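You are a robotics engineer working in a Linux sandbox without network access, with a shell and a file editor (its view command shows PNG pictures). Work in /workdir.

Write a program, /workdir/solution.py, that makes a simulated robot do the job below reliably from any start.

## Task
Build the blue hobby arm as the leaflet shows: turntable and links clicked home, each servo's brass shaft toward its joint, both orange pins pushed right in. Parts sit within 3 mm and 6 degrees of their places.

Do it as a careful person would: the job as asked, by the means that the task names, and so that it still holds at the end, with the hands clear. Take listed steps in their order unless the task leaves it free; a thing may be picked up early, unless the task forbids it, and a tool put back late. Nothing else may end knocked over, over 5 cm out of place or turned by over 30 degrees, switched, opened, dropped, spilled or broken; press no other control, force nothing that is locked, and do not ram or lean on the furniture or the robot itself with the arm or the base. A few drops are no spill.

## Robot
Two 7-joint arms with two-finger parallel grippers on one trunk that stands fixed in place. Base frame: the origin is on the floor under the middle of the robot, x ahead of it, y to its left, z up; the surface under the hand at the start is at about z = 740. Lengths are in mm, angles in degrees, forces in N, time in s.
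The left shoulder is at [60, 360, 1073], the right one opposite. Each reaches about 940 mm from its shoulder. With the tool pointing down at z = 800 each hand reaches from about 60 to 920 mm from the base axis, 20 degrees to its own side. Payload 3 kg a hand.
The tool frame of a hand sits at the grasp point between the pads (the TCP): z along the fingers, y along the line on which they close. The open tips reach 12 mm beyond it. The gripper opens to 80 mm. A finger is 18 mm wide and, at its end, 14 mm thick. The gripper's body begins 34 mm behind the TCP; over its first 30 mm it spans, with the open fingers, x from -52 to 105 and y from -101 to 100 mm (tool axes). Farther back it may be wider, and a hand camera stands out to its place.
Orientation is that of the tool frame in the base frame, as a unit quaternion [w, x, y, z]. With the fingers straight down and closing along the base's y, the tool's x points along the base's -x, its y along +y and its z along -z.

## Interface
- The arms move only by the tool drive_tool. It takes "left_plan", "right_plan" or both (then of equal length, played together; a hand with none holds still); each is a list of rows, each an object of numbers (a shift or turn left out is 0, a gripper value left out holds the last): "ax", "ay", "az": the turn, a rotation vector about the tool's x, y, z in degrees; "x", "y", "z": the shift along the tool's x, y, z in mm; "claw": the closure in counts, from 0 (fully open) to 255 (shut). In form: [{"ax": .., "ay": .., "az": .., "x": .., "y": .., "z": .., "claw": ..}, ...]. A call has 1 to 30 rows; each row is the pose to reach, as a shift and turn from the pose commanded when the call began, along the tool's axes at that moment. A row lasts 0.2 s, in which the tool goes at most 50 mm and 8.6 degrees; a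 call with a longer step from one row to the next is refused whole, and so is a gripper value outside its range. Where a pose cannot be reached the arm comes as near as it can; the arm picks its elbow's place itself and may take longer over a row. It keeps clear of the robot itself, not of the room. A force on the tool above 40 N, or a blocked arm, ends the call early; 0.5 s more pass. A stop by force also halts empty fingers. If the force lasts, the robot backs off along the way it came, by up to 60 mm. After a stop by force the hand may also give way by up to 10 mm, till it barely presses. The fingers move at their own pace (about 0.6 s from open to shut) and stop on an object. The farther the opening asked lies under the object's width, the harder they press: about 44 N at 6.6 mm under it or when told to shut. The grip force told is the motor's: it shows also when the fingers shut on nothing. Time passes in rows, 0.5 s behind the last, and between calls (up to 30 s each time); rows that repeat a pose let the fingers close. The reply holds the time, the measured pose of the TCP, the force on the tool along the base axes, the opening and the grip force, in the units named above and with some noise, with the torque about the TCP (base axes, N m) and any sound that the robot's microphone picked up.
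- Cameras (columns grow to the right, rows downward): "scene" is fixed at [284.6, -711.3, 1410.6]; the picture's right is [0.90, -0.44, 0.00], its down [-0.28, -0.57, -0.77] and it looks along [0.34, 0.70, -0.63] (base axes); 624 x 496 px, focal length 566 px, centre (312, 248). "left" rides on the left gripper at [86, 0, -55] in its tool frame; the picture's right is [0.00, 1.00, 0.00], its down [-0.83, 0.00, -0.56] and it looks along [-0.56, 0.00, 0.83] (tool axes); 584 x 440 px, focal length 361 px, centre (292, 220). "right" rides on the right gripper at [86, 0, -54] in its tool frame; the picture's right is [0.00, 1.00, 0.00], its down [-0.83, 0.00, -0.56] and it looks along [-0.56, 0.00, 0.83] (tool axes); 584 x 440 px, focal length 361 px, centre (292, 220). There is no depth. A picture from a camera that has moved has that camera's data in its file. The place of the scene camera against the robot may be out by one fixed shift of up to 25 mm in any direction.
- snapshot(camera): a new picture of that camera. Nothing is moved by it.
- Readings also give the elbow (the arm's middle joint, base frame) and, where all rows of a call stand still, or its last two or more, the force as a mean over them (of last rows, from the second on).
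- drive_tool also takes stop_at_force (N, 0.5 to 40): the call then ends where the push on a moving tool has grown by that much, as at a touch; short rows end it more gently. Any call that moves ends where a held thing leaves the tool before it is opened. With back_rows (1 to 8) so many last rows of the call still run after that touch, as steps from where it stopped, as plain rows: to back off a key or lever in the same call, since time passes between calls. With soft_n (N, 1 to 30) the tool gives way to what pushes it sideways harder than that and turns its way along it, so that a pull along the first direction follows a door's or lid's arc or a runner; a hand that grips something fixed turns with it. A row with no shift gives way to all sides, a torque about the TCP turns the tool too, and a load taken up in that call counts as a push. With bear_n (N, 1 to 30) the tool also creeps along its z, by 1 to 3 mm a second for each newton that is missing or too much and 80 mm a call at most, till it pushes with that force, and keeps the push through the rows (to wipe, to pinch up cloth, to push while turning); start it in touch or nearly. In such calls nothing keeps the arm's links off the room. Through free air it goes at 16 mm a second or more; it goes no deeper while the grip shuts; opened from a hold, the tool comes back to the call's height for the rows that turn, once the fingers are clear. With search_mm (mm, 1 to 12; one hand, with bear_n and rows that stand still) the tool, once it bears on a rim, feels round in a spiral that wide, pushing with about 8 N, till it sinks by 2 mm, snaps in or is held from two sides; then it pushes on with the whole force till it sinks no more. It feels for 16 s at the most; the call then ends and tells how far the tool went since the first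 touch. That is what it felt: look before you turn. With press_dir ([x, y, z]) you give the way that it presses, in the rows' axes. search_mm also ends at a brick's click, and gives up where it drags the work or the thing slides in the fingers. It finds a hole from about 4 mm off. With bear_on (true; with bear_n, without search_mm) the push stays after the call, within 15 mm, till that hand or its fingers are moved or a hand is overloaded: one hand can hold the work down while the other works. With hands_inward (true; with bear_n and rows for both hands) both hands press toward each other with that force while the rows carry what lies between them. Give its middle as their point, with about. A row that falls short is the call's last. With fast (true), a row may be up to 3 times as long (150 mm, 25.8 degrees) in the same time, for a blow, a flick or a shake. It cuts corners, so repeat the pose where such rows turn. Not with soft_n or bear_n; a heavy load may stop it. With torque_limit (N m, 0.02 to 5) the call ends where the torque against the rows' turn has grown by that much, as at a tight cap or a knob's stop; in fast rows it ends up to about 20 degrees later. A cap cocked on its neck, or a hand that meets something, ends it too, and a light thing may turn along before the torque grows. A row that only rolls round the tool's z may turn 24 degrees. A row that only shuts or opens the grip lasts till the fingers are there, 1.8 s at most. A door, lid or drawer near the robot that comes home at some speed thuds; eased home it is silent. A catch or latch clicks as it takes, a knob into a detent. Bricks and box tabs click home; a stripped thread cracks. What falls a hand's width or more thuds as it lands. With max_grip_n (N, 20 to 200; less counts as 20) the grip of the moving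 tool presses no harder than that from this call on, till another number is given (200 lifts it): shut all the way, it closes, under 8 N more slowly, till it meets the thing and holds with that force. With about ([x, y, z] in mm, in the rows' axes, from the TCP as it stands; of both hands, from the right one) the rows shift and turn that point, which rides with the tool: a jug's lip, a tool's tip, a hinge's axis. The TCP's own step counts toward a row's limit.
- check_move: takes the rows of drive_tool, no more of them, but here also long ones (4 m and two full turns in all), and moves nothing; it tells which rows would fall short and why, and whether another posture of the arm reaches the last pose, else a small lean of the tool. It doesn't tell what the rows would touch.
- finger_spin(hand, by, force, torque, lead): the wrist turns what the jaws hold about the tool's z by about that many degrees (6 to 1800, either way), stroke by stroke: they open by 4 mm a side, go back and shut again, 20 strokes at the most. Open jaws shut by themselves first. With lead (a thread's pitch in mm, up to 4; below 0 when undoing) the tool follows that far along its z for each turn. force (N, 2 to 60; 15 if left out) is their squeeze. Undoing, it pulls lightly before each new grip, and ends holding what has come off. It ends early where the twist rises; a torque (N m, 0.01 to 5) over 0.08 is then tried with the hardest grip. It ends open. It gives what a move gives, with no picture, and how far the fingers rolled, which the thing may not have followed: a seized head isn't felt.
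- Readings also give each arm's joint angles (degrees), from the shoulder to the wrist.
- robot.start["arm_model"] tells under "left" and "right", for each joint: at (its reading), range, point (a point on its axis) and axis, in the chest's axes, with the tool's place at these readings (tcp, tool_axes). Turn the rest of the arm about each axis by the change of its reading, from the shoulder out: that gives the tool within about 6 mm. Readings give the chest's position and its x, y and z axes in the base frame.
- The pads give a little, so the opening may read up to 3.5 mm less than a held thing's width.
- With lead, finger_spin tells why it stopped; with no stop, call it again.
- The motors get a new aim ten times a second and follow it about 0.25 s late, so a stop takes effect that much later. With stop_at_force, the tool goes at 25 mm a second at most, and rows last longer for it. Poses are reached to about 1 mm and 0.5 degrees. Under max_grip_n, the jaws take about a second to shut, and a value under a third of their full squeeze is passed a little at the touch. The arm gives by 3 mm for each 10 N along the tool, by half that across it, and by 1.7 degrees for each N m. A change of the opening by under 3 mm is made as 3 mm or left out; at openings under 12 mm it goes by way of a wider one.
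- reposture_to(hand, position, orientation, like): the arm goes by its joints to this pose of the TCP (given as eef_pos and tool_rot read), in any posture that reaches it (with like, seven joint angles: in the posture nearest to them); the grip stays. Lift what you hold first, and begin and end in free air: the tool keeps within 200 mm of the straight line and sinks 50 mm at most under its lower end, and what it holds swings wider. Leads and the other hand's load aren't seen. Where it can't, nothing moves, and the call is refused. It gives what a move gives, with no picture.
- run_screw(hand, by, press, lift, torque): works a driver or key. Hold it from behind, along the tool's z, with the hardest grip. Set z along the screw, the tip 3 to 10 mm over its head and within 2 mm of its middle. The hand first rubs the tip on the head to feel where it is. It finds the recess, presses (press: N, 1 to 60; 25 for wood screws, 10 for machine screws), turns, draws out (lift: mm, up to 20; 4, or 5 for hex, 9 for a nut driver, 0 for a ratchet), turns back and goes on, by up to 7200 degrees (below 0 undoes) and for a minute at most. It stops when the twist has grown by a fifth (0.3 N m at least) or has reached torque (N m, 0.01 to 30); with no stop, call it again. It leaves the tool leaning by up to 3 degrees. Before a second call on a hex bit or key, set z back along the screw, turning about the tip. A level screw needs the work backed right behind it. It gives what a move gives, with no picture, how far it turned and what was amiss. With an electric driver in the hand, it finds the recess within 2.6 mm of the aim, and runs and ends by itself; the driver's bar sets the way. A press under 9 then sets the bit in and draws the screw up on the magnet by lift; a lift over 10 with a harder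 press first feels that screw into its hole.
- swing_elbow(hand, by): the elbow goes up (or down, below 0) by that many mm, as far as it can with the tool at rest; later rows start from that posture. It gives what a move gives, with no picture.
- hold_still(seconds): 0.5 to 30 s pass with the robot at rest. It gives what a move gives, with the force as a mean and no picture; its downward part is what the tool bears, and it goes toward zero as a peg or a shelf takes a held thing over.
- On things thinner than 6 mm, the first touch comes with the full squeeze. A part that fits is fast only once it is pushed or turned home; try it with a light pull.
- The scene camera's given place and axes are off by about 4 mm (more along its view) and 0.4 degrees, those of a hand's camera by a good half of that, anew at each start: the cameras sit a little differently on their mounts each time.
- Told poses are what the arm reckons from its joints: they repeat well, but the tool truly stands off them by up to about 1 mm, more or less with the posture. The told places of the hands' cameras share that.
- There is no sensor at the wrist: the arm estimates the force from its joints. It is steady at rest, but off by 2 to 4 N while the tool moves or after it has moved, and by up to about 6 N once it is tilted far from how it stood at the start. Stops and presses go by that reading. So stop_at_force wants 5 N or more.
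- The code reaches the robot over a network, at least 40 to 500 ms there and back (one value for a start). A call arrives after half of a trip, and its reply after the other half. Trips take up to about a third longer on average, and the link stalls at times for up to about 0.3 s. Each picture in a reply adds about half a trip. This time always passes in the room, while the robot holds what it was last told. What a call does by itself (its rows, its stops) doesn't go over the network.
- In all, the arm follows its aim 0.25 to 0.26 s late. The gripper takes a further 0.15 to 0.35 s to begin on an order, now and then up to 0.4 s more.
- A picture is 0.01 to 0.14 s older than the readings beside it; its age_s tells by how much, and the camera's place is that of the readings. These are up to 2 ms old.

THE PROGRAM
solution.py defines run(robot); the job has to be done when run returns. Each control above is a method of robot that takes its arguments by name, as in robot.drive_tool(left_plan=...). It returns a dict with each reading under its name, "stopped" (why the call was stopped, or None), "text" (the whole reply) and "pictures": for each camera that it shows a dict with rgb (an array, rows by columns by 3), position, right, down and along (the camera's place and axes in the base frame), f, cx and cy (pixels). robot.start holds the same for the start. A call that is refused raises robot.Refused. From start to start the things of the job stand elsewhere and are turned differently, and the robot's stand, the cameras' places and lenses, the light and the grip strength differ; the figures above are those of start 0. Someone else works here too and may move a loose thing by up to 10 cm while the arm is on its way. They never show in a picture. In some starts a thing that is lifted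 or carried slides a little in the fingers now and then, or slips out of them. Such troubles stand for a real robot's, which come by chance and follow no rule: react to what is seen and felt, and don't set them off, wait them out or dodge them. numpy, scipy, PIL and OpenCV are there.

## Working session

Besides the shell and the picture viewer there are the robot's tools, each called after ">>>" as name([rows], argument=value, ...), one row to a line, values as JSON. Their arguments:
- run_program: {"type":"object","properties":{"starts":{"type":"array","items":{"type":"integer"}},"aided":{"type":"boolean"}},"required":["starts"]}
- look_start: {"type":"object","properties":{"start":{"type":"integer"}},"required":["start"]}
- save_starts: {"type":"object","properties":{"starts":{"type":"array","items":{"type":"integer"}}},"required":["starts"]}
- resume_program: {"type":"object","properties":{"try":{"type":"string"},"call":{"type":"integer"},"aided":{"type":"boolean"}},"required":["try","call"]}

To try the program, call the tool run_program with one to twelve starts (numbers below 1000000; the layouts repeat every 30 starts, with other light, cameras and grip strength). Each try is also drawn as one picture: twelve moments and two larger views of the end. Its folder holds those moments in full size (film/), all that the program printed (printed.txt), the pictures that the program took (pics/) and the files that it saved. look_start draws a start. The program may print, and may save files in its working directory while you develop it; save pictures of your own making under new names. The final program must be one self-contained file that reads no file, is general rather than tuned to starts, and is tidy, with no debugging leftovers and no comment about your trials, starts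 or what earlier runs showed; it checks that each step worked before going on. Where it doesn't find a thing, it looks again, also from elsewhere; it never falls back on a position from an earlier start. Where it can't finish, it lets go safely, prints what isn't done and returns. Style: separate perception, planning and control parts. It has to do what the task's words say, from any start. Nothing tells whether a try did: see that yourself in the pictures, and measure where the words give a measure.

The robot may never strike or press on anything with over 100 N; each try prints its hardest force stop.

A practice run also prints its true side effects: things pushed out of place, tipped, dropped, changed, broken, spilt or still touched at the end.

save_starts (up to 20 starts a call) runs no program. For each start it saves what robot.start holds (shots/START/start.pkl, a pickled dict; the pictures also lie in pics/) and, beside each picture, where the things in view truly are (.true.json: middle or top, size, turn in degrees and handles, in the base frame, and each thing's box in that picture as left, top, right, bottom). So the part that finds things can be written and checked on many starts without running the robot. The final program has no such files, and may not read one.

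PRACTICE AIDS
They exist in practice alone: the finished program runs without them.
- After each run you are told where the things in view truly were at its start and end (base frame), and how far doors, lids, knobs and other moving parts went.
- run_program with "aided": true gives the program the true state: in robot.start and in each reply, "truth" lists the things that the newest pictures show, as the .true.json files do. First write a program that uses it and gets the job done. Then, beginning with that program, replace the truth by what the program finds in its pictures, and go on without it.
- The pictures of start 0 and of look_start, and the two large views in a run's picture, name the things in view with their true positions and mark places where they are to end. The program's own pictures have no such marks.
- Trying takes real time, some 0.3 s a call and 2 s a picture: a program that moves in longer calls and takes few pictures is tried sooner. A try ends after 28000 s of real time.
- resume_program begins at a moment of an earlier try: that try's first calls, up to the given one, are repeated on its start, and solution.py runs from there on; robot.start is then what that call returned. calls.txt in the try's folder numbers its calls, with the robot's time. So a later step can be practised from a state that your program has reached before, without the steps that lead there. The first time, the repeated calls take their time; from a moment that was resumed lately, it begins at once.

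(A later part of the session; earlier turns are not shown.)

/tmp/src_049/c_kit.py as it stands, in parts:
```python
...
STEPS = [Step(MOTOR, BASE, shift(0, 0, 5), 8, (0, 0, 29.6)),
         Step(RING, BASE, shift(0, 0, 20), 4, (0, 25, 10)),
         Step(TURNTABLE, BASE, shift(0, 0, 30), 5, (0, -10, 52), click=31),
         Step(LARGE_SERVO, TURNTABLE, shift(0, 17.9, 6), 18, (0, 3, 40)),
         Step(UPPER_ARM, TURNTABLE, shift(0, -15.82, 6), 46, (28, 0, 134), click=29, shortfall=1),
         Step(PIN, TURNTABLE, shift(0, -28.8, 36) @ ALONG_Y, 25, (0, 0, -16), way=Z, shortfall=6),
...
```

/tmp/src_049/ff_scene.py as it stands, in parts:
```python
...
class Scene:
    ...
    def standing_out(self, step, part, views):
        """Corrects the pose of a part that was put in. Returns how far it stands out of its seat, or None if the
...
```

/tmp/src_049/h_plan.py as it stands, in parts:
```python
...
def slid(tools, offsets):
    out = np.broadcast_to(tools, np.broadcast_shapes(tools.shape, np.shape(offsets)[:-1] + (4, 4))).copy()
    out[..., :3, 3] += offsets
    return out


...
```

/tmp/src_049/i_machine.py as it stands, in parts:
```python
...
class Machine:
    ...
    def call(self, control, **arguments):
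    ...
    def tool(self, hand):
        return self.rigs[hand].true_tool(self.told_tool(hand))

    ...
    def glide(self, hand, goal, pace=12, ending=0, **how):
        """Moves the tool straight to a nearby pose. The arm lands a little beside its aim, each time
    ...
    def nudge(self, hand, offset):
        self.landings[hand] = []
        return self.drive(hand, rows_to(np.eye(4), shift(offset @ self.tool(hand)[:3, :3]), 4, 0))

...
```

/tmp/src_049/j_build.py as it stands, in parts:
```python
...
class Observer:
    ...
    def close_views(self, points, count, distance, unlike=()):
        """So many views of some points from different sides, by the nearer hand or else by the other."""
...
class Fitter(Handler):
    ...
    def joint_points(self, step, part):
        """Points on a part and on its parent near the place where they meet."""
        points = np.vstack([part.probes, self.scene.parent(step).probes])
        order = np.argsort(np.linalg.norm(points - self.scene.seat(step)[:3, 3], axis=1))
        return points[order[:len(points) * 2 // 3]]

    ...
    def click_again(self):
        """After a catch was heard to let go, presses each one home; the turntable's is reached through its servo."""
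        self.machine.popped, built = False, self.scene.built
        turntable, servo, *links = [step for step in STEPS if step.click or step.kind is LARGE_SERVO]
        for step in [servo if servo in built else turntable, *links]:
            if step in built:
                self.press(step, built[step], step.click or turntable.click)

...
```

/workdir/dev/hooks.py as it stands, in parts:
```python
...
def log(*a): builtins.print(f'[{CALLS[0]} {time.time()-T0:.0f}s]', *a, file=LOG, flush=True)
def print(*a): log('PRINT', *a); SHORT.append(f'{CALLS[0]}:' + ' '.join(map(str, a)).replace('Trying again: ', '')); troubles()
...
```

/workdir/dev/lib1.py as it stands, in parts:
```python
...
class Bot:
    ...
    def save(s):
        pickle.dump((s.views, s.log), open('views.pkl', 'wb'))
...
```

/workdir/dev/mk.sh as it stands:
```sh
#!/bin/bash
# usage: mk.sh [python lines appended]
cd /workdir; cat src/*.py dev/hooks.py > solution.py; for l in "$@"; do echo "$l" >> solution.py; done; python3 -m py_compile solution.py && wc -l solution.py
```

```bash
cd /workdir; python3 - <<'E'
from PIL import Image
import numpy as np
ims=[np.array(Image.open(f'runs/049_start147/pics/{n}.png').convert('RGB'))[::-1,::-1] for n in ['916_right','917_left','951_right','977_right','998_right','1028_right']]
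Image.fromarray(np.vstack([np.hstack(ims[:3]),np.hstack(ims[3:])])).save('m.png')
E
sed -n 700,740p runs/050_start147/log.txt | cut -c1-200
```

```text
[864 988s]     drive r {'stop_at_force': 15} [787.5, -232.2, 824.0] F [-1.1, -1.6, -2.5] w 54.1 
[864 988s] CHECKPOINT
[864 988s] FIT gripper finger right grip [20.  0. 29.] w55 tilt 0 open 69 cost 0.1+0.2 at [ 626.1 -132.2  930.8]
[869 993s] anchor gripper palm sup 0.68 [0.73, 0.58] like 0.74 n 888 wob [0.1, 0.2] [0.1, 0.0, -0.1, 0.4, 0.3, 0.2]
[869 993s] in_jaws sup 0.76 [0.8, 0.5] like 0.99 n 194 wob [0.0, 0.0] [-0.7, -0.3, 0.3, -0.4, 2.3, -0.4]
[869 993s] misplacement out/aside/angle [24.24  0.17  1.97]
[869 993s] goal [ 625.5 -131.6  930.7]
[870 997s]     drive l {} [583.1, 70.4, 1034.8] F [1.6, -0.7, 0.1] w 0.0 
[872 999s] poke left (60, array([622.7,  49. , 789.9]))
[873 1000s]     drive l {} [622.5, 49.1, 793.1] F [1.2, -1.2, -0.5] w 0.0 
[874 1002s]     drive l {'bear_n': 22} [622.8, 49.4, 789.7] F [-5.1, 2.0, 21.8] w 0.0 
[875 1003s]     drive r {} [625.5, -131.9, 951.1] F [1.0, -1.9, -1.3] w 54.1 
[876 1004s]     drive r {} [625.6, -131.3, 947.4] F [0.0, -2.0, -1.3] w 54.1 
[877 1006s]     drive r {} [625.1, -131.4, 945.6] F [0.4, -2.1, -1.1] w 54.1 
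[878 1007s]     drive r {} [625.4, -132.1, 945.0] F [0.3, -1.6, -1.1] w 54.1 
[879 1008s]     drive r {} [625.3, -131.0, 943.4] F [0.7, -1.9, -1.2] w 54.1 
[880 1009s]     drive r {} [625.3, -131.5, 942.3] F [1.0, -1.3, -0.8] w 54.1 
[881 1010s]     drive r {} [625.2, -131.9, 940.8] F [1.2, -1.1, -0.8] w 54.1 
[882 1011s]     drive r {} [625.6, -131.5, 939.5] F [1.1, -1.3, -0.5] w 54.1 
[883 1012s]     drive r {} [625.8, -132.2, 938.8] F [0.9, -1.1, -0.8] w 54.1 
[884 1013s]     drive r {} [625.6, -132.1, 937.1] F [0.8, -1.7, -0.5] w 54.1 
[885 1015s]     drive r {} [625.7, -131.2, 936.4] F [0.6, -1.6, -0.6] w 54.1 
[886 1016s]     drive r {} [625.2, -131.6, 934.7] F [0.7, -1.1, -0.6] w 54.1 
[887 1017s]     drive r {} [625.6, -131.8, 933.9] F [0.6, -0.7, -0.9] w 54.1 
[888 1018s]     drive r {} [626.1, -131.8, 932.3] F [1.1, -0.8, -0.5] w 54.1 
[889 1019s]     drive r {} [625.4, -131.7, 931.8] F [0.6, -1.0, -0.4] w 54.1 
[890 1020s]     drive r {} [625.4, -131.8, 931.8] F [0.6, -1.0, -0.5] w 54.1 
[891 1022s]     drive r {} [625.9, -131.6, 930.2] F [0.4, -1.3, -0.4] w 54.1 
[891 1022s] CREEP -0.5/0.4 [0.4, 0.7, 0.9] 
[891 1022s] straighten -0.5
[892 1023s]     drive r {} [625.4, -132.1, 930.4] F [0.2, -1.3, -0.4] w 54.1 
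[893 1024s]     drive r {} [624.6, -131.8, 930.8] F [-0.2, -0.8, -0.7] w 69.0 
[894 1027s]     drive r {'stop_at_force': 12} [624.4, -131.9, 986.0] F [2.1, -1.6, -3.2] w 69.0 
[895 1028s]     drive l {} [621.7, 47.9, 819.3] F [1.8, -0.8, 0.6] w 0.0 
[901 1034s] anchor gripper palm sup 0.69 [0.68, 0.71] like 0.79 n 1011 wob [0.3, 0.3] [0.2, 0.0, 0.2, -0.4, -0.6, -0.4]
[901 1034s] misplacement out/aside/angle [-0.05  0.21  1.24]
[901 1035s] CHECKPOINT
[906 1039s] review gripper finger sup 0.82 [0.82, 0.82] like 0.98 n 391 wob [0.1, 0.1] [-0.0, -0.1, 0.1, -0.2, 0.3, -0.1]
[906 1040s] misplacement out/aside/angle [-163.79  178.04  165.92]
[906 1041s] GRASP gripper finger right grip [10.  0. 24.] w13 tilt 12 open 27 cost 0.6+0.2 at [ 475.6 -279.5  761.9]
[907 1041s]     drive r {} [505.3, -289.5, 810.2] F [-2.5, -1.3, -2.9] w 26.9 
```

View /workdir/m.png

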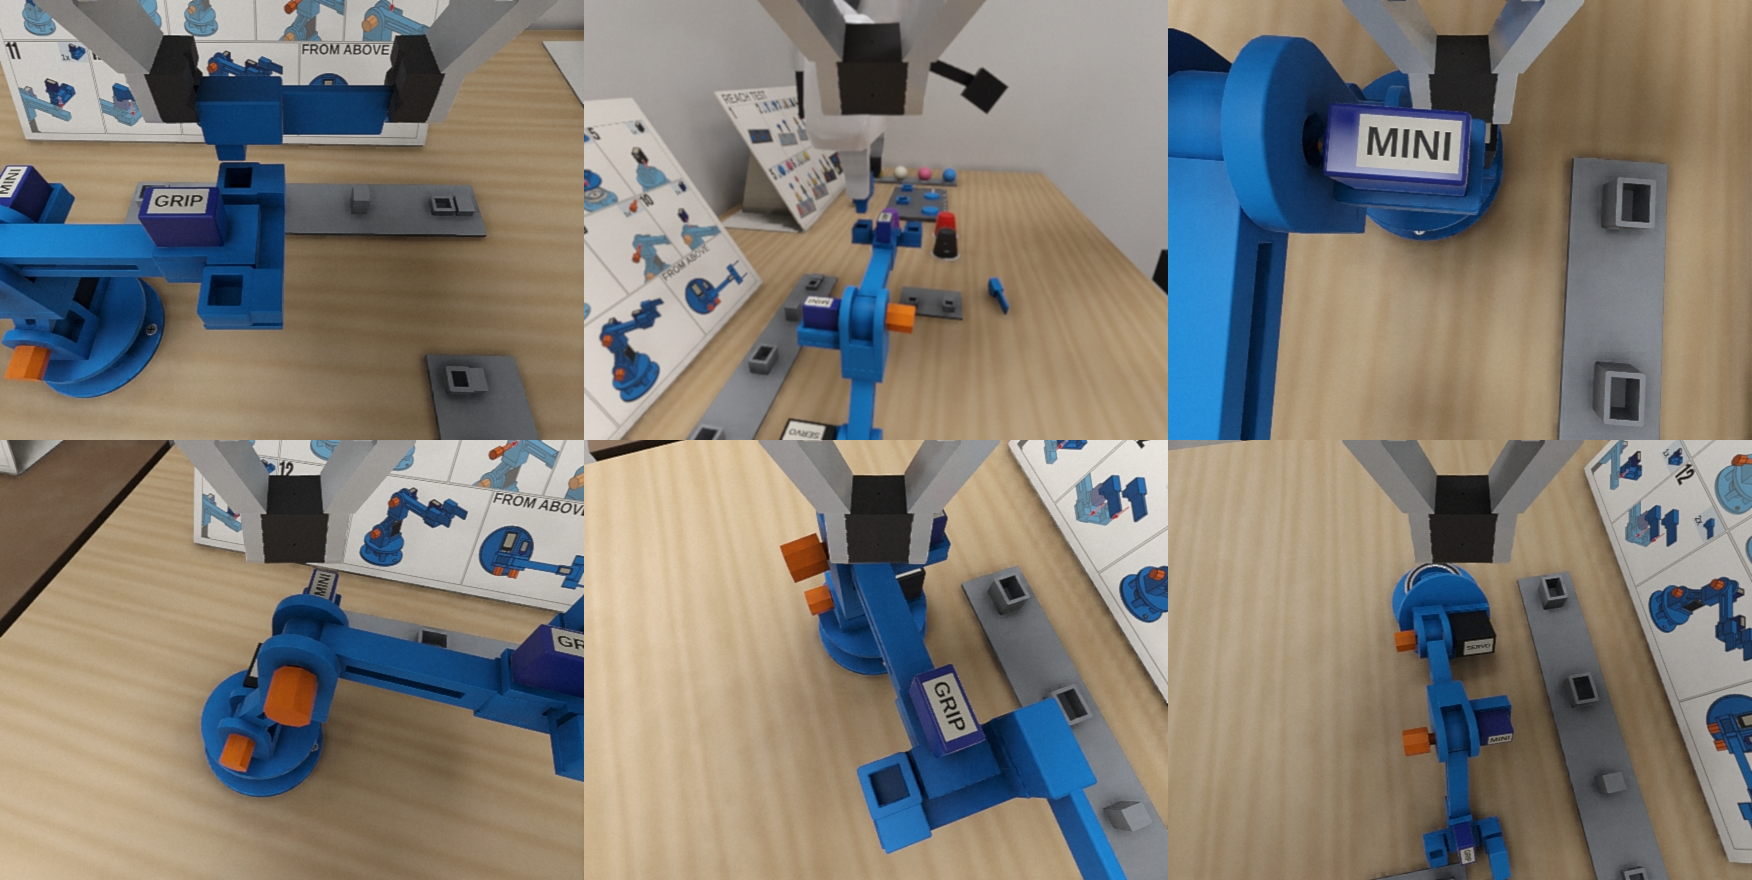

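```bash
cd /workdir; cat > dev/exp2.py <<'E'
def EXPERIMENT(b):
    log('START TEXT', b.machine.robot.start['text'][-600:])
    built = b.scene.built
    def report():
        for step in [s for s in STEPS if s.click]:
            views = b.close_views(b.joint_points(step, built[step]), 2, 170, [])
            out = b.scene.standing_out(step, built[step], views)
            log('OUT', step.kind.name, out); SHORT.append(f'{step.kind.name} {out}')
    b.click_again()
    SHORT.append(f'popped {b.machine.popped}')
    report()
E
dev/mk.sh "RESUME='/workdir/runs/050_start147/cp901.pkl'" "$(cat dev/exp2.py)"
```

```text
2950 solution.py
```

>>> resume_program(try="049_start147", call=882)

```text
start 147: the program ran to its end; ended at 2149 s after 101 calls; force stops 0; side effects: none; picture: runs/051_start147/film.png
truly, at the start (base frame, mm): base motor middle [615.0, 213.0, 755.0], turned -37.0 degrees; ring bearing middle [492.0, 87.0, 745.0], turned -75.0 degrees; large servo middle [720.0, 138.0, 760.0], turned -3.0 degrees; small servo middle [528.0, -19.0, 752.0], turned -122.0 degrees; gripper palm middle [663.0, -329.0, 756.0], turned -68.0 degrees; gripper finger middle [474.0, -271.0, 749.0], turned 104.0 degrees; gripper finger middle [787.0, -229.0, 749.0], turned -91.0 degrees; joint pin middle [556.0, -59.0, 748.0], turned -92.0 degrees; joint pin middle [594.0, -175.0, 748.0], turned -70.0 degrees; turntable middle [516.0, 203.0, 766.0], turned 113.0 degrees; upper arm link middle [741.0, -23.0, 760.0], turned 160.0 degrees; forearm link middle [661.0, -198.0, 748.0], turned 85.0 degrees; finger stand middle [565.0, -255.0, 747.0], turned -90.0 degrees; screw pack middle [555.0, 445.0, 748.0], turned -98.0 degrees; link stand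 middle [735.0, -135.0, 753.0], turned -90.0 degrees; target cup middle [545.0, -410.0, 762.0], turned 90.0 degrees
truly, at the end (base frame, mm): large servo middle [638.0, 15.0, 796.0], turned -89.0 degrees; small servo middle [633.0, -13.0, 887.0], turned -89.0 degrees; gripper palm middle [605.0, -107.0, 908.0], turned -90.0 degrees; gripper finger middle [474.0, -271.0, 749.0], turned 104.0 degrees; gripper finger middle [627.0, -132.0, 914.0], turned -91.0 degrees; joint pin middle [595.0, 15.0, 806.0], turned -91.0 degrees; joint pin middle [595.0, -14.0, 894.0], turned -89.0 degrees; turntable middle [620.0, 15.0, 796.0], turned -90.0 degrees; upper arm link middle [619.0, -2.0, 843.0], turned -89.0 degrees; forearm link middle [605.0, -61.0, 884.0], turned -89.0 degrees; link stand middle [735.0, -135.0, 753.0], turned -90.0 degrees; hobby arm leaflet middle [913.0, -51.0, 873.0], turned -91.0 degrees; finger stand middle [565.0, -255.0, 747.0], turned -90.0 degrees; target cup middle [655.0, -410.0, 762.0], turned 90.0 degrees; white spares box inner wall middle [462.0, 660.0, 741.0], turned to -0.0 degrees (shut 90.0, open 0.0); white spares box wall top middle [490.0, 660.0, 741.0], turned to -0.0 degrees (shut 90.0, open 0.0)
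truly, parts that move: white spares box right front ear turns from 90 (shut) to 0 (open) degrees: -0 at the start, -0 to -0 on the way, -0 at the end; white spares box right side turns from 90 (shut) to 0 (open) degrees: -0 at the start, -0 to -0 on the way, -0 at the end; white spares box right back ear turns from 90 (shut) to 0 (open) degrees: 0 at the start, 0 to 0 on the way, 0 at the end; white spares box right lid wing turns from 90 (shut) to 0 (open) degrees: 0 at the start, 0 to 0 on the way, 0 at the end; white spares box inner wall turns from 90 (shut) to 0 (open) degrees: -0 at the start, -0 to -0 on the way, -0 at the end; white spares box wall top turns from 90 (shut) to 0 (open) degrees: -0 at the start, -0 to -0 on the way, -0 at the end
1002 calls 816s; RECLICK; popped False; turntable 0.3618922342773665; upper arm -0.05099980651829128; forearm 0.11617975614389664
```

```bash
cd /workdir; cut -c1-220 runs/051_start147/log.txt | head -130
```

```text
[901 695s] START TEXT  28.3
left_joint angles: [6.0, 49.6, 11.5, 90.9, 51.6, 71.4, 43.7]
left_elbow: [350.0, 313.1, 1215.9]
right_eef_pos: [628.6, -133.5, 985.9]
right_tool_rot: [0.004, 0.011, 1.0, 0.002]
right_ft_force: [0.1, -2.3, -0.7]
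right_mean force: [0.12, -2.28, -0.7]
right_ft_torque: [0.13, 0.25, -0.05]
right_grip_width: 69.0
right_grasp_force: 0.0
right_joint angles: [20.2, 15.7, 1.6, 110.8, -0.5, 53.0, 23.3]
right_elbow: [213.9, -301.2, 1355.1]
left joints allow a turn about the tool's z of: [300.0, -80.0]
chest position: [0.2, -0.2, 1073.0]
chest axes: [[1.0, 0.0, 0.0], [0.0, 1.0, 0.0], [0.0, 0.0, 1.0]]
[901 695s] CLICK AGAIN
[901 695s] PRESS large servo
[904 699s]     drive r {} [628.7, -133.4, 985.8] F [-0.8, -1.3, -0.2] w 0.0 
[904 714s] poke right None
[906 718s]     drive l {} [329.9, 579.6, 1129.8] F [1.3, -0.9, -0.8] w 0.0 
[908 719s] poke left (30, array([641.3,  12.9, 831.1]))
[909 719s] anchor turntable sup 0.69 [0.69] like 1.00 n 86 wob [0.3] [0.1, -0.2, -0.0, -0.1, -0.1, -0.0]
[910 720s]     drive l {} [641.7, 12.7, 845.3] F [1.3, -0.6, 0.0] w 0.0 
[911 720s]     drive l {} [642.5, 12.4, 838.2] F [1.3, -0.3, 0.0] w 0.0 
[912 721s]     drive l {} [642.4, 12.3, 833.2] F [0.9, -0.4, -0.5] w 0.0 
[913 721s]     drive l {} [642.7, 12.5, 832.1] F [1.2, -1.2, -0.1] w 0.0 
[914 721s]     drive l {} [642.8, 12.5, 831.1] F [1.5, -1.5, 1.5] w 0.0 
[915 722s]     drive l {} [642.9, 12.5, 831.0] F [0.6, -1.3, 4.5] w 0.0 
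[916 723s]     drive l {} [642.9, 12.4, 831.0] F [-0.4, -1.0, 6.6] w 0.0 
[917 724s]     drive l {} [642.9, 12.4, 831.0] F [-1.2, -0.6, 8.5] w 0.0 
[918 724s]     drive l {} [642.9, 12.4, 831.0] F [-1.8, -0.4, 10.5] w 0.0 
[919 725s]     drive l {} [643.0, 12.3, 831.0] F [-2.6, -0.1, 12.4] w 0.0 
[920 726s]     drive l {} [643.1, 12.3, 831.0] F [-3.1, 0.1, 14.4] w 0.0 
[921 727s]     drive l {} [643.1, 12.3, 831.0] F [-4.3, 0.7, 16.4] w 0.0 
[922 727s]     drive l {} [643.1, 12.3, 830.9] F [-3.0, -0.6, 19.6] w 0.0 
[923 728s]     drive l {} [643.1, 12.3, 830.9] F [-3.7, -0.2, 21.5] w 0.0 
[924 729s]     drive l {} [643.1, 12.4, 830.9] F [-4.6, 0.0, 23.5] w 0.0 
[925 730s]     drive l {} [643.1, 12.4, 830.9] F [-5.3, 0.2, 25.3] w 0.0 
[926 731s]     drive l {} [643.1, 12.4, 830.9] F [-6.1, 0.6, 27.5] w 0.0 
[927 732s]     drive l {} [643.0, 12.5, 830.9] F [-2.9, 0.0, 28.4] w 0.0 
[928 733s]     drive l {} [643.0, 12.5, 830.9] F [-3.8, 0.2, 30.5] w 0.0 
[928 733s] CREEP 6.6/0.5 [-4.7, 0.6, 31.0] 
[929 734s]     drive l {} [643.1, 12.6, 833.9] F [1.3, -1.2, -0.9] w 0.0 
[930 735s]     drive l {} [642.3, 12.2, 860.0] F [1.3, 0.2, -1.1] w 0.0 
[930 735s] PRESS upper arm
[933 739s]     drive r {} [330.6, -579.7, 1129.6] F [-0.9, -1.4, -1.2] w 0.0 
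[935 740s] poke right (0, array([603.9, -13.2, 922.2]))
[936 740s] anchor turntable sup 0.67 [0.67] like 0.94 n 413 wob [0.2] [-0.1, -0.1, -0.0, 0.0, -0.0, 0.1]
[937 741s]     drive r {} [605.3, -13.3, 936.4] F [-1.3, -1.6, -0.8] w 0.0 
[938 741s]     drive r {} [602.5, -12.5, 928.9] F [0.4, -2.1, -0.9] w 0.0 
[939 742s]     drive r {} [602.7, -12.5, 923.7] F [0.7, -1.1, -0.9] w 0.0 
[940 742s]     drive r {} [603.7, -13.4, 923.0] F [0.7, -1.1, -0.9] w 0.0 
[941 743s]     drive r {} [604.2, -12.5, 922.7] F [0.5, -2.1, 0.8] w 0.0 
[942 744s]     drive r {} [604.0, -12.4, 922.7] F [1.4, -2.9, 2.6] w 0.0 
[943 744s]     drive r {} [604.3, -12.5, 922.7] F [-0.2, -2.8, 4.3] w 0.0 
[944 745s]     drive r {} [604.2, -12.3, 922.7] F [0.3, -4.0, 7.8] w 0.0 
[945 746s]     drive r {} [604.3, -12.2, 922.7] F [-0.6, -4.7, 9.8] w 0.0 
[946 747s]     drive r {} [604.2, -12.4, 922.6] F [0.2, -3.7, 11.0] w 0.0 
[947 748s]     drive r {} [604.4, -12.2, 922.6] F [-1.5, -5.6, 13.6] w 0.0 
[948 749s]     drive r {} [604.3, -12.4, 922.6] F [-0.8, -4.6, 14.8] w 0.0 
[949 750s]     drive r {} [604.3, -12.4, 922.6] F [-1.5, -5.1, 18.4] w 0.0 
[950 751s]     drive r {} [604.3, -12.4, 922.6] F [-2.2, -5.6, 20.2] w 0.0 
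[951 751s]     drive r {} [604.4, -12.4, 922.6] F [-2.9, -6.1, 22.2] w 0.0 
[952 752s]     drive r {} [604.4, -12.4, 922.6] F [-3.5, -6.4, 24.0] w 0.0 
[953 753s]     drive r {} [604.3, -12.5, 922.5] F [-2.1, -4.9, 25.0] w 0.0 
[954 754s]     drive r {} [604.3, -12.5, 922.5] F [-2.8, -5.3, 28.7] w 0.0 
[954 754s] CREEP 7.4/0.7 [-3.5, -4.2, 29.6] 
[955 755s]     drive r {} [604.1, -12.6, 923.9] F [0.9, -1.2, -2.1] w 0.0 
[956 756s]     drive r {} [603.2, -12.4, 951.3] F [0.8, -2.5, -3.9] w 0.0 
[956 756s] PRESS forearm
[957 759s]     drive r {} [603.2, -12.3, 951.3] F [0.8, -2.5, -3.9] w 0.0 
[958 759s] poke right (15, array([602.6, -45.5, 917.1]))
[959 760s] anchor upper arm sup 0.73 [0.73] like 1.00 n 123 wob [0.5] [0.3, -0.0, -0.2, 0.0, -0.7, 0.2]
[960 764s]     drive l {} [329.7, 579.4, 1129.9] F [0.7, -0.7, -0.8] w 0.0 
[962 765s] poke left (60, array([622.8,  48.8, 789.8]))
[963 766s]     drive l {} [622.7, 48.7, 792.8] F [1.0, -1.2, -0.2] w 0.0 
[964 767s]     drive l {'bear_n': 22} [622.9, 48.8, 789.6] F [-6.7, 3.7, 22.0] w 0.0 
[965 769s]     drive r {} [603.5, -45.6, 930.0] F [0.6, -2.9, -1.2] w 0.0 
[966 770s]     drive r {} [603.1, -46.3, 924.9] F [0.0, -2.0, -1.1] w 0.0 
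[967 772s]     drive r {} [603.1, -44.9, 919.6] F [-0.2, -2.4, -1.2] w 0.0 
[968 773s]     drive r {} [603.0, -45.1, 918.1] F [-0.2, -2.6, -1.6] w 0.0 
[969 774s]     drive r {} [603.3, -45.6, 917.8] F [0.0, -2.1, -0.7] w 0.0 
[970 775s]     drive r {} [603.6, -45.4, 917.7] F [-0.6, -3.3, 2.1] w 0.0 
[971 777s]     drive r {} [603.6, -45.4, 917.7] F [-0.8, -3.8, 4.0] w 0.0 
[972 778s]     drive r {} [603.7, -45.4, 917.6] F [-2.4, -4.9, 8.0] w 0.0 
[973 780s]     drive r {} [603.7, -45.4, 917.6] F [-3.0, -5.4, 10.0] w 0.0 
[974 782s]     drive r {} [603.7, -45.4, 917.6] F [-3.9, -5.9, 12.1] w 0.0 
[975 783s]     drive r {} [603.8, -45.4, 917.6] F [-4.6, -6.6, 14.1] w 0.0 
[976 785s]     drive r {} [603.8, -45.4, 917.6] F [-5.4, -7.0, 16.1] w 0.0 
[977 786s]     drive r {} [603.7, -45.6, 917.5] F [-4.1, -6.1, 19.2] w 0.0 
[978 788s]     drive r {} [603.7, -45.6, 917.5] F [-4.8, -6.6, 21.2] w 0.0 
[979 789s]     drive r {} [603.5, -45.7, 917.4] F [-3.2, -5.3, 22.7] w 0.0 
[979 789s] CREEP 7.1/0.2 [-3.0, -2.9, 23.9] 
[980 791s]     drive r {} [603.0, -45.3, 919.0] F [-0.2, -2.9, -1.9] w 0.0 
[981 793s]     drive r {} [603.5, -45.0, 947.2] F [0.6, -1.7, -2.5] w 0.0 
[982 794s]     drive l {} [622.7, 48.1, 819.5] F [1.9, -1.4, -0.9] w 0.0 
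[990 802s] anchor base sup 0.77 [0.76, 0.78] like 0.82 n 726 wob [0.4, 0.6] [0.0, 0.0, -0.0, -0.0, 0.0, 0.0]
[990 802s] misplacement out/aside/angle [0.36 0.09 0.36]
[990 802s] OUT turntable 0.3618922342773665
[995 807s] anchor turntable sup 0.65 [0.67, 0.59] like 0.95 n 785 wob [0.4, 0.3] [0.1, -0.0, -0.1, 0.0, -0.1, 0.1]
[995 808s] misplacement out/aside/angle [-0.05  0.38  0.54]
[995 808s] OUT upper arm -0.05099980651829128
[1002 815s] anchor upper arm sup 0.74 [0.73, 0.74] like 0.95 n 802 wob [0.4, 0.5] [-0.0, -0.0, 0.2, -0.0, -0.1, -0.2]
[1002 816s] misplacement out/aside/angle [0.12 0.12 0.5 ]
[1002 816s] OUT forearm 0.11617975614389664
```

```bash
cd /workdir; cat > solution.py <<'E'
def run(robot):
    keep = [l for l in robot.start['text'].split('\n') if not any(w in l for w in ('joint', 'elbow', 'chest', 'grasp'))]
    print('|'.join(keep))
    for cam in ('scene', 'left', 'right'):
        robot.snapshot(camera=cam)
E
```

```text
(no output)
```

>>> resume_program(try="049_start147", call=957)

```text
start 147: the program ran to its end; ended at 2072 s after 3 calls; force stops 0; side effects: wa turntable is still touched; wa fore is still touched; picture: runs/052_start147/film.png
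truly, at the start (base frame, mm): base motor middle [615.0, 213.0, 755.0], turned -37.0 degrees; ring bearing middle [492.0, 87.0, 745.0], turned -75.0 degrees; large servo middle [720.0, 138.0, 760.0], turned -3.0 degrees; small servo middle [528.0, -19.0, 752.0], turned -122.0 degrees; gripper palm middle [663.0, -329.0, 756.0], turned -68.0 degrees; gripper finger middle [474.0, -271.0, 749.0], turned 104.0 degrees; gripper finger middle [787.0, -229.0, 749.0], turned -91.0 degrees; joint pin middle [556.0, -59.0, 748.0], turned -92.0 degrees; joint pin middle [594.0, -175.0, 748.0], turned -70.0 degrees; turntable middle [516.0, 203.0, 766.0], turned 113.0 degrees; upper arm link middle [741.0, -23.0, 760.0], turned 160.0 degrees; forearm link middle [661.0, -198.0, 748.0], turned 85.0 degrees; finger stand middle [565.0, -255.0, 747.0], turned -90.0 degrees; screw pack middle [555.0, 445.0, 748.0], turned -98.0 degrees; link stand middle [735.0, -135.0, 753.0], turned -90.0 degrees; target cup middle [545.0, -410.0, 762.0], turned 90.0 degrees
truly, at the end (base frame, mm): large servo middle [638.0, 15.0, 796.0], turned -90.0 degrees; small servo middle [632.0, -14.0, 887.0], turned -89.0 degrees; gripper palm middle [605.0, -107.0, 907.0], turned -90.0 degrees; gripper finger middle [474.0, -271.0, 749.0], turned 104.0 degrees; gripper finger middle [627.0, -132.0, 914.0], turned -91.0 degrees; joint pin middle [595.0, 15.0, 806.0], turned -92.0 degrees; joint pin middle [595.0, -14.0, 894.0], turned -88.0 degrees; turntable middle [620.0, 15.0, 796.0], turned -90.0 degrees; upper arm link middle [619.0, -2.0, 843.0], turned -89.0 degrees; forearm link middle [605.0, -61.0, 883.0], turned -89.0 degrees; link stand middle [735.0, -135.0, 753.0], turned -90.0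 degrees; finger stand middle [565.0, -255.0, 747.0], turned -90.0 degrees; hobby arm leaflet middle [913.0, -51.0, 873.0], turned -91.0 degrees; target cup middle [655.0, -410.0, 762.0], turned 90.0 degrees; target cup middle [545.0, -410.0, 762.0], turned 90.0 degrees
time_s: 2070.4|left_eef_pos: [638.1, 45.7, 789.7]|left_tool_rot: [-0.357, -0.609, 0.614, -0.355]|left_ft_force: [-6.8, 1.2, 22.8]|left_mean force: [-6.71, 1.14, 22.79]|left_still pressing with: 22|left_ft_torque: [-0.32, 0.23, -0.1]|left_grip_width: 0.0|right_eef_pos: [601.7, -45.9, 917.4]|right_tool_rot: [-0.095, -0.571, 0.812, -0.073]|right_ft_force: [0.8, 1.7, 26.4]|right_mean force: [0.81, 1.69, 26.49]|right_ft_torque: [0.2, -0.05, -0.06]|right_grip_width: 0.0
```

```bash
cd /workdir; cat > dev/exp3.py <<'E'
def EXPERIMENT(b):
    m = b.machine
    for _ in range(3): m.nudge('right', 3 * Z)
    m.glide('right', slid(m.tool('right'), 25 * Z), 6)
    m.call('snapshot', camera='scene'); m.call('snapshot', camera='left')
    for _ in range(6): m.nudge('left', 2 * Z)
    m.glide('left', slid(m.tool('left'), 25 * Z), 5)
    m.call('hold_still', seconds=2)
    m.call('snapshot', camera='scene'); m.call('snapshot', camera='left')
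E
dev/mk.sh "RESUME='/workdir/runs/050_start147/cp901.pkl'" "$(cat dev/exp3.py)"
```

```text
2948 solution.py
```

>>> resume_program(try="049_start147", call=957)

```text
start 147: the program ran to its end; ended at 2095 s after 16 calls; force stops 0; side effects: none; picture: runs/053_start147/film.png
truly, at the start (base frame, mm): base motor middle [615.0, 213.0, 755.0], turned -37.0 degrees; ring bearing middle [492.0, 87.0, 745.0], turned -75.0 degrees; large servo middle [720.0, 138.0, 760.0], turned -3.0 degrees; small servo middle [528.0, -19.0, 752.0], turned -122.0 degrees; gripper palm middle [663.0, -329.0, 756.0], turned -68.0 degrees; gripper finger middle [474.0, -271.0, 749.0], turned 104.0 degrees; gripper finger middle [787.0, -229.0, 749.0], turned -91.0 degrees; joint pin middle [556.0, -59.0, 748.0], turned -92.0 degrees; joint pin middle [594.0, -175.0, 748.0], turned -70.0 degrees; turntable middle [516.0, 203.0, 766.0], turned 113.0 degrees; upper arm link middle [741.0, -23.0, 760.0], turned 160.0 degrees; forearm link middle [661.0, -198.0, 748.0], turned 85.0 degrees; finger stand middle [565.0, -255.0, 747.0], turned -90.0 degrees; screw pack middle [555.0, 445.0, 748.0], turned -98.0 degrees; link stand middle [735.0, -135.0, 753.0], turned -90.0 degrees; target cup middle [545.0, -410.0, 762.0], turned 90.0 degrees
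truly, at the end (base frame, mm): large servo middle [638.0, 15.0, 796.0], turned -90.0 degrees; small servo middle [633.0, -13.0, 887.0], turned -89.0 degrees; gripper palm middle [606.0, -106.0, 908.0], turned -89.0 degrees; gripper finger middle [474.0, -271.0, 749.0], turned 104.0 degrees; gripper finger middle [628.0, -131.0, 914.0], turned -90.0 degrees; joint pin middle [595.0, 15.0, 806.0], turned -91.0 degrees; joint pin middle [595.0, -13.0, 894.0], turned -88.0 degrees; turntable middle [620.0, 15.0, 796.0], turned -90.0 degrees; upper arm link middle [619.0, -2.0, 843.0], turned -89.0 degrees; forearm link middle [605.0, -61.0, 884.0], turned -89.0 degrees; link stand middle [735.0, -135.0, 753.0], turned -90.0 degrees; finger stand middle [565.0, -255.0, 747.0], turned -90.0 degrees; hobby arm leaflet middle [913.0, -51.0, 873.0], turned -91.0 degrees; target cup middle [545.0, -410.0, 762.0], turned 90.0 degrees; target cup middle [655.0, -410.0, 762.0], turned 90.0 degrees
917 calls 17s;
```

```bash
cd /workdir; cut -c1-220 runs/053_start147/log.txt | head -130; ls runs/053_start147/pics | tail
```

```text
[902 3s]     drive r {} [601.6, -45.9, 917.5] F [3.2, 3.5, 20.4] w 0.0 
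[903 5s]     drive r {} [601.6, -45.8, 917.5] F [5.5, 5.3, 14.5] w 0.0 
[904 6s]     drive r {} [600.8, -47.0, 917.5] F [5.2, 4.8, 9.4] w 0.0 
[905 8s]     drive r {} [599.4, -49.9, 935.7] F [-1.0, -1.9, -1.9] w 0.0 
[908 11s]     drive l {} [638.2, 45.6, 789.7] F [-5.5, 0.5, 16.7] w 0.0 
[909 12s]     drive l {} [638.2, 45.6, 789.7] F [-3.8, -0.2, 11.6] w 0.0 
[910 13s]     drive l {} [638.2, 45.6, 789.7] F [-2.3, -0.8, 6.9] w 0.0 
[911 14s]     drive l {} [638.4, 45.5, 789.7] F [-0.1, -1.8, 2.5] w 0.0 
[912 15s]     drive l {} [638.4, 45.5, 789.8] F [0.0, -1.9, 0.0] w 0.0 
[913 15s]     drive l {} [638.0, 45.3, 792.4] F [0.8, -2.4, 1.5] w 0.0 
[914 16s]     drive l {} [637.9, 45.5, 817.4] F [0.5, -0.7, 0.2] w 0.0 
1029_scene.json
1029_scene.png
1030_left.json
1030_left.png
1039_scene.json
1039_scene.png
1040_left.json
1040_left.png
```

```bash
cd /workdir; cat > solution.py <<'E'
def run(robot):
    keep = [l for l in robot.start['text'].split('\n') if not any(w in l for w in ('joint', 'elbow', 'chest', 'grasp', 'mean', 'torque', 'width'))]
    print('|'.join(keep))
    robot.snapshot(camera='scene')
E
```

```text
(no output)
```

>>> resume_program(try="049_start147", call=960)

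```text
start 147: the program ran to its end; ended at 2079 s after 1 calls; force stops 0; side effects: none; picture: runs/054_start147/film.png
truly, at the start (base frame, mm): base motor middle [615.0, 213.0, 755.0], turned -37.0 degrees; ring bearing middle [492.0, 87.0, 745.0], turned -75.0 degrees; large servo middle [720.0, 138.0, 760.0], turned -3.0 degrees; small servo middle [528.0, -19.0, 752.0], turned -122.0 degrees; gripper palm middle [663.0, -329.0, 756.0], turned -68.0 degrees; gripper finger middle [474.0, -271.0, 749.0], turned 104.0 degrees; gripper finger middle [787.0, -229.0, 749.0], turned -91.0 degrees; joint pin middle [556.0, -59.0, 748.0], turned -92.0 degrees; joint pin middle [594.0, -175.0, 748.0], turned -70.0 degrees; turntable middle [516.0, 203.0, 766.0], turned 113.0 degrees; upper arm link middle [741.0, -23.0, 760.0], turned 160.0 degrees; forearm link middle [661.0, -198.0, 748.0], turned 85.0 degrees; finger stand middle [565.0, -255.0, 747.0], turned -90.0 degrees; screw pack middle [555.0, 445.0, 748.0], turned -98.0 degrees; link stand middle [735.0, -135.0, 753.0], turned -90.0 degrees; target cup middle [545.0, -410.0, 762.0], turned 90.0 degrees
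truly, at the end (base frame, mm): large servo middle [638.0, 15.0, 796.0], turned -90.0 degrees; small servo middle [633.0, -13.0, 887.0], turned -89.0 degrees; gripper palm middle [605.0, -106.0, 908.0], turned -90.0 degrees; gripper finger middle [474.0, -271.0, 749.0], turned 104.0 degrees; gripper finger middle [627.0, -132.0, 914.0], turned -91.0 degrees; joint pin middle [595.0, 15.0, 806.0], turned -91.0 degrees; joint pin middle [595.0, -14.0, 894.0], turned -88.0 degrees; turntable middle [620.0, 15.0, 796.0], turned -90.0 degrees; upper arm link middle [619.0, -2.0, 843.0], turned -89.0 degrees; forearm link middle [605.0, -61.0, 884.0], turned -89.0 degrees; link stand middle [735.0, -135.0, 753.0], turned -90.0 degrees; hobby arm leaflet middle [913.0, -51.0, 873.0], turned -91.0 degrees; finger stand middle [565.0, -255.0, 747.0], turned -90.0 degrees; target cup middle [655.0, -410.0, 762.0], turned 90.0 degrees; target cup middle [545.0, -410.0, 762.0], turned 90.0 degrees
time_s: 2077.9|left_eef_pos: [635.5, 45.3, 818.9]|left_tool_rot: [-0.354, -0.612, 0.613, -0.352]|left_ft_force: [1.1, -1.0, -0.4]|right_eef_pos: [602.7, -45.7, 946.0]|right_tool_rot: [-0.107, -0.57, 0.811, -0.075]|right_ft_force: [-1.5, -1.1, -1.9]
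```

>>> resume_program(try="049_start147", call=962)

```text
start 147: the program ran to its end; ended at 2084 s after 1 calls; force stops 0; side effects: none; picture: runs/055_start147/film.png
truly, at the start (base frame, mm): base motor middle [615.0, 213.0, 755.0], turned -37.0 degrees; ring bearing middle [492.0, 87.0, 745.0], turned -75.0 degrees; large servo middle [720.0, 138.0, 760.0], turned -3.0 degrees; small servo middle [528.0, -19.0, 752.0], turned -122.0 degrees; gripper palm middle [663.0, -329.0, 756.0], turned -68.0 degrees; gripper finger middle [474.0, -271.0, 749.0], turned 104.0 degrees; gripper finger middle [787.0, -229.0, 749.0], turned -91.0 degrees; joint pin middle [556.0, -59.0, 748.0], turned -92.0 degrees; joint pin middle [594.0, -175.0, 748.0], turned -70.0 degrees; turntable middle [516.0, 203.0, 766.0], turned 113.0 degrees; upper arm link middle [741.0, -23.0, 760.0], turned 160.0 degrees; forearm link middle [661.0, -198.0, 748.0], turned 85.0 degrees; finger stand middle [565.0, -255.0, 747.0], turned -90.0 degrees; screw pack middle [555.0, 445.0, 748.0], turned -98.0 degrees; link stand middle [735.0, -135.0, 753.0], turned -90.0 degrees; target cup middle [545.0, -410.0, 762.0], turned 90.0 degrees
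truly, at the end (base frame, mm): large servo middle [638.0, 15.0, 796.0], turned -90.0 degrees; small servo middle [633.0, -13.0, 887.0], turned -89.0 degrees; gripper palm middle [605.0, -106.0, 908.0], turned -90.0 degrees; gripper finger middle [474.0, -271.0, 749.0], turned 104.0 degrees; gripper finger middle [627.0, -132.0, 914.0], turned -91.0 degrees; joint pin middle [595.0, 15.0, 806.0], turned -91.0 degrees; joint pin middle [595.0, -14.0, 894.0], turned -88.0 degrees; turntable middle [620.0, 15.0, 796.0], turned -90.0 degrees; upper arm link middle [619.0, -2.0, 843.0], turned -89.0 degrees; forearm link middle [605.0, -61.0, 884.0], turned -89.0 degrees; link stand middle [735.0, -135.0, 753.0], turned -90.0 degrees; finger stand middle [565.0, -255.0, 747.0], turned -90.0 degrees; hobby arm leaflet middle [913.0, -51.0, 873.0], turned -91.0 degrees; target cup middle [655.0, -410.0, 762.0], turned 90.0 degrees; target cup middle [545.0, -410.0, 762.0], turned 90.0 degrees
time_s: 2083.1|left_eef_pos: [330.7, 579.8, 1129.8]|left_tool_rot: [0.0, 0.0, 1.0, -0.001]|left_ft_force: [1.5, -1.5, -0.2]|right_eef_pos: [602.7, -45.7, 945.8]|right_tool_rot: [-0.107, -0.57, 0.811, -0.075]|right_ft_force: [-0.5, -0.8, -1.2]
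```

>>> resume_program(try="049_start147", call=963)

```text
start 147: the program ran to its end; ended at 2086 s after 1 calls; force stops 0; side effects: none; picture: runs/056_start147/film.png
truly, at the start (base frame, mm): base motor middle [615.0, 213.0, 755.0], turned -37.0 degrees; ring bearing middle [492.0, 87.0, 745.0], turned -75.0 degrees; large servo middle [720.0, 138.0, 760.0], turned -3.0 degrees; small servo middle [528.0, -19.0, 752.0], turned -122.0 degrees; gripper palm middle [663.0, -329.0, 756.0], turned -68.0 degrees; gripper finger middle [474.0, -271.0, 749.0], turned 104.0 degrees; gripper finger middle [787.0, -229.0, 749.0], turned -91.0 degrees; joint pin middle [556.0, -59.0, 748.0], turned -92.0 degrees; joint pin middle [594.0, -175.0, 748.0], turned -70.0 degrees; turntable middle [516.0, 203.0, 766.0], turned 113.0 degrees; upper arm link middle [741.0, -23.0, 760.0], turned 160.0 degrees; forearm link middle [661.0, -198.0, 748.0], turned 85.0 degrees; finger stand middle [565.0, -255.0, 747.0], turned -90.0 degrees; screw pack middle [555.0, 445.0, 748.0], turned -98.0 degrees; link stand middle [735.0, -135.0, 753.0], turned -90.0 degrees; target cup middle [545.0, -410.0, 762.0], turned 90.0 degrees
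truly, at the end (base frame, mm): large servo middle [638.0, 15.0, 796.0], turned -90.0 degrees; small servo middle [633.0, -13.0, 887.0], turned -89.0 degrees; gripper palm middle [605.0, -106.0, 908.0], turned -90.0 degrees; gripper finger middle [474.0, -271.0, 749.0], turned 104.0 degrees; gripper finger middle [627.0, -132.0, 914.0], turned -91.0 degrees; joint pin middle [595.0, 15.0, 806.0], turned -91.0 degrees; joint pin middle [595.0, -14.0, 894.0], turned -88.0 degrees; turntable middle [620.0, 15.0, 796.0], turned -90.0 degrees; upper arm link middle [619.0, -2.0, 843.0], turned -89.0 degrees; forearm link middle [605.0, -61.0, 884.0], turned -89.0 degrees; link stand middle [735.0, -135.0, 753.0], turned -90.0 degrees; finger stand middle [565.0, -255.0, 747.0], turned -90.0 degrees; hobby arm leaflet middle [913.0, -51.0, 873.0], turned -91.0 degrees; target cup middle [655.0, -410.0, 762.0], turned 90.0 degrees; target cup middle [545.0, -410.0, 762.0], turned 90.0 degrees
time_s: 2085.3|left_eef_pos: [330.8, 579.5, 1129.8]|left_tool_rot: [0.0, 0.0, 1.0, -0.001]|left_ft_force: [1.0, -0.7, -0.2]|right_eef_pos: [625.2, -103.3, 993.8]|right_tool_rot: [-0.093, -0.639, 0.76, -0.08]|right_ft_force: [1.5, -1.1, -1.1]
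```

```bash
cd /workdir; for r in 034_start5 037_start5 038_start10 038_start13 038_start17 038_start18 038_start8 039_start19 040_start24 043_start78; do echo "== $r"; grep -n "pop\|snap\|CLICK AGAIN\|FIT \|PRESS" runs/$r/log.txt | awk '/pop/{f=1; print prev} f&&n<9{print; n++} /FIT /{prev=$0}' | cut -c1-210; done 2>/dev/null | head -110
```

```text
== 034_start5
473:[614 948s] FIT gripper finger right grip [10.  0. 24.] w13 tilt 1 open 27 cost 1.2+1.0 at [ 628.2 -119.   925. ]
486:[629 975s]     drive r {'stop_at_force': 6} [627.5, -120.9, 932.6] F [-1.4, 0.0, 0.0] w 12.2 heard: pop|stopped in row 6 (right hand): TOUCH; the commanded pose now lies on the row's line, as far along as t
473:[614 948s] FIT gripper finger right grip [10.  0. 24.] w13 tilt 1 open 27 cost 1.2+1.0 at [ 628.2 -119.   925. ]
487:[630 977s]     drive r {'stop_at_force': 7} [628.3, -120.5, 931.6] F [-1.1, -0.3, 0.5] w 12.2 heard: pop, snap|stopped in row 4 (right hand): TOUCH; the commanded pose now lies on the row's line, as far alo
473:[614 948s] FIT gripper finger right grip [10.  0. 24.] w13 tilt 1 open 27 cost 1.2+1.0 at [ 628.2 -119.   925. ]
488:[631 980s]     drive r {} [627.1, -122.1, 949.1] F [-1.2, -0.4, -0.3] w 12.2 heard: pop
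492:[632 981s] FIT gripper finger right grip [10.  0. 24.] w13 tilt 1 open 27 cost 1.3+1.1 at [ 628.2 -119.5  925.1]
513:[656 1028s] CLICK AGAIN
514:[656 1028s] PRESS turntable
516:[657 1032s] PRESS large servo
542:[683 1058s] PRESS upper arm
560:[702 1072s]     drive l {} [604.2, -11.8, 921.0] F [-0.4, 1.7, 19.6] w 0.0 heard: snap
== 037_start5
== 038_start10
430:[521 1012s] FIT forearm left grip [40.  0. 35.] w14 tilt 0 open 28 cost 2.2+0.2 at [ 604.3 -103.   899.1]
478:[571 1050s]     drive l {} [603.8, -104.6, 910.9] F [0.0, -0.4, -0.2] w 13.2 heard: pop
494:[585 1060s] CLICK AGAIN
495:[585 1060s] PRESS large servo
514:[607 1076s]     drive r {} [642.1, -36.9, 831.2] F [-2.2, -2.8, 20.7] w 0.0 heard: snap
515:[607 1076s] CREEP 6.2/0.2 [-5.0, -3.3, 21.3] snap
518:[609 1078s] PRESS upper arm
547:[639 1100s] PRESS forearm
567:[660 1129s]     drive r {} [605.3, -96.1, 916.8] F [-0.4, -1.3, 14.2] w 0.0 heard: snap
568:[660 1129s] CREEP 6.3/0.4 [-3.0, -1.7, 16.3] snap
== 038_start13
530:[655 1071s] FIT joint pin right grip [-11.   0. -10.] w16 tilt 0 open 30 cost 0.7+0.2 at [574.6 -62.9 905.1]
588:[722 1143s]     drive r {} [562.8, -66.9, 892.0] F [-5.0, 1.8, 0.2] w 0.0 heard: pop
595:[733 1156s] PRESS joint pin
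617:[761 1192s] CLICK AGAIN
618:[761 1192s] PRESS large servo
646:[788 1215s] PRESS upper arm
666:[812 1237s]     drive l {} [604.2, -68.3, 920.8] F [-4.1, 1.3, 19.4] w 0.0 heard: snap
667:[812 1237s] CREEP 5.3/0.9 [-2.5, 1.0, 21.6] snap
670:[814 1239s] PRESS forearm
704:[863 1298s] PRESS joint pin
== 038_start17
536:[648 1091s] FIT joint pin right grip [-11.   0. -10.] w16 tilt 0 open 30 cost 0.8+0.2 at [674.5 -12.6 904.9]
595:[715 1182s]     drive r {} [664.4, -11.9, 892.6] F [-12.2, 2.0, -1.5] w 0.0 heard: pop
602:[725 1198s] PRESS joint pin
625:[753 1238s] CLICK AGAIN
626:[753 1238s] PRESS large servo
655:[783 1269s] PRESS upper arm
676:[807 1288s]     drive r {} [702.7, -17.3, 921.1] F [-3.0, -1.9, 21.2] w 0.0 heard: snap
677:[807 1288s] CREEP 6.0/0.9 [-2.3, -1.8, 21.9] snap
680:[809 1290s] PRESS forearm
726:[876 1372s] FIT small servo right grip [ 0.  2. 27.] w12 tilt 10 open 26 cost 0.3+0.5 at [734.1 -14.4 902.4]
== 038_start18
492:[580 1006s] FIT forearm left grip [39.  0. 34.] w14 tilt 20 open 28 cost 2.2+0.2 at [605.1 -51.5 898.3]
539:[629 1039s]     drive l {} [603.9, -53.6, 911.4] F [0.0, -1.1, -1.2] w 13.3 heard: pop
555:[643 1048s] CLICK AGAIN
556:[643 1048s] PRESS large servo
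577:[667 1066s]     drive l {} [640.1, 14.6, 830.4] F [-1.0, -0.3, 19.2] w 0.0 heard: snap
578:[667 1066s] CREEP 5.4/1.0 [-2.6, 0.7, 20.2] snap
581:[669 1067s] PRESS upper arm
610:[701 1087s] PRESS forearm
630:[722 1109s]     drive r {} [604.6, -46.0, 916.9] F [-0.6, -2.0, 19.2] w 0.0 heard: snap
631:[722 1109s] CREEP 6.3/0.9 [-0.1, -1.4, 15.7] snap
== 038_start8
516:[625 1038s] FIT joint pin right grip [-10.   0. -12.] w16 tilt 15 open 30 cost 0.6+0.3 at [573.6 -12.7 904.9]
574:[691 1105s]     drive r {} [564.5, -13.4, 892.7] F [-11.2, -1.2, 0.8] w 0.0 heard: pop
576:[692 1106s]     drive r {} [556.3, -13.1, 892.2] F [-4.2, -1.8, -0.5] w 0.0 heard: snap
582:[701 1116s] CLICK AGAIN
583:[701 1116s] PRESS large servo
609:[728 1136s] PRESS upper arm
636:[756 1155s] PRESS forearm
695:[832 1260s] FIT small servo right grip [ 0.  1. 23.] w12 tilt 0 open 26 cost 0.4+0.9 at [633.5 -13.1 899. ]
744:[881 1301s] FIT gripper palm right grip [ 4. -2. 38.] w23 tilt 20 open 37 cost 0.2+0.3 at [603.3 -96.2 927.6]
791:[932 1371s] FIT gripper finger right grip [ 8.  0. 30.] w13 tilt 9 open 27 cost 0.6+0.9 at [ 628.2 -118.5  931.6]
791:[932 1371s] FIT gripper finger right grip [ 8.  0. 30.] w13 tilt 9 open 27 cost 0.6+0.9 at [ 628.2 -118.5  931.6]
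895:[1037 1505s] FIT gripper finger right grip [10.  0. 24.] w13 tilt 0 open 27 cost 0.5+1.0 at [ 583.1 -120.7  924.9]
== 039_start19
455:[593 1039s] FIT forearm left grip [39.  0. 34.] w14 tilt 30 open 28 cost 2.5+0.3 at [604.2  48.3 900.1]
474:[614 1071s]     drive l {} [606.8, 50.2, 937.5] F [0.5, -0.3, -0.2] w 13.4 heard: pop
517:[654 1109s] CLICK AGAIN
518:[654 1109s] PRESS large servo
535:[674 1128s]     drive l {} [641.7, 113.5, 831.1] F [-8.0, 1.9, 21.4] w 0.0 heard: snap
536:[674 1128s] CREEP 5.8/0.5 [-8.3, 1.1, 21.8] snap
539:[676 1130s] PRESS upper arm
569:[712 1159s] PRESS forearm
591:[737 1191s]     drive r {} [604.3, 54.2, 916.3] F [-2.2, -5.6, 16.5] w 0.0 heard: snap
592:[737 1191s] CREEP 4.9/0.5 [-2.0, -3.1, 16.5] snap
== 040_start24
506:[653 1462s] FIT joint pin right grip [-11.   0. -10.] w16 tilt 0 open 30 cost 0.7+0.2 at [575.4 -63.  904.8]
568:[722 1569s]     drive r {} [562.6, -66.5, 888.5] F [-5.8, -0.4, -2.0] w 0.0 heard: pop
573:[725 1573s] CLICK AGAIN
574:[725 1573s] PRESS large servo
600:[753 1605s] PRESS upper arm
621:[777 1643s]     drive l {} [605.4, -64.3, 920.9] F [-6.0, 0.9, 21.6] w 0.0 heard: snap
622:[777 1643s] CREEP 4.7/1.2 [-3.7, 2.8, 21.6] snap
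625:[779 1644s] PRESS forearm
655:[816 1698s] PRESS joint pin
691:[859 1767s] FIT small servo right grip [ 0.  1. 23.] w12 tilt 0 open 26 cost 0.3+0.8 at [633.8 -63.1 899.2]
== 043_start78
448:[601 1236s] FIT forearm left grip [39.  0. 34.] w14 tilt 30 open 28 cost 2.6+0.3 at [604.6 -51.4 900.5]
477:[630 1283s]     drive l {} [607.3, -53.3, 941.7] F [0.2, 2.3, -0.5] w 13.5 heard: pop
597:[735 1356s] CLICK AGAIN
598:[735 1356s] PRESS large servo
616:[756 1372s]     drive r {} [641.4, 15.4, 831.1] F [-5.0, -4.0, 24.3] w 0.0 heard: snap
617:[756 1372s] CREEP 5.8/1.5 [-6.0, -4.8, 22.3] snap
620:[758 1373s] PRESS upper arm
648:[793 1400s] PRESS forearm
669:[815 1423s]     drive r {} [603.6, -45.7, 916.9] F [-2.5, -6.3, 20.7] w 0.0 heard: snap
670:[815 1423s] CREEP 6.0/0.6 [-2.4, -3.7, 16.2] snap
```

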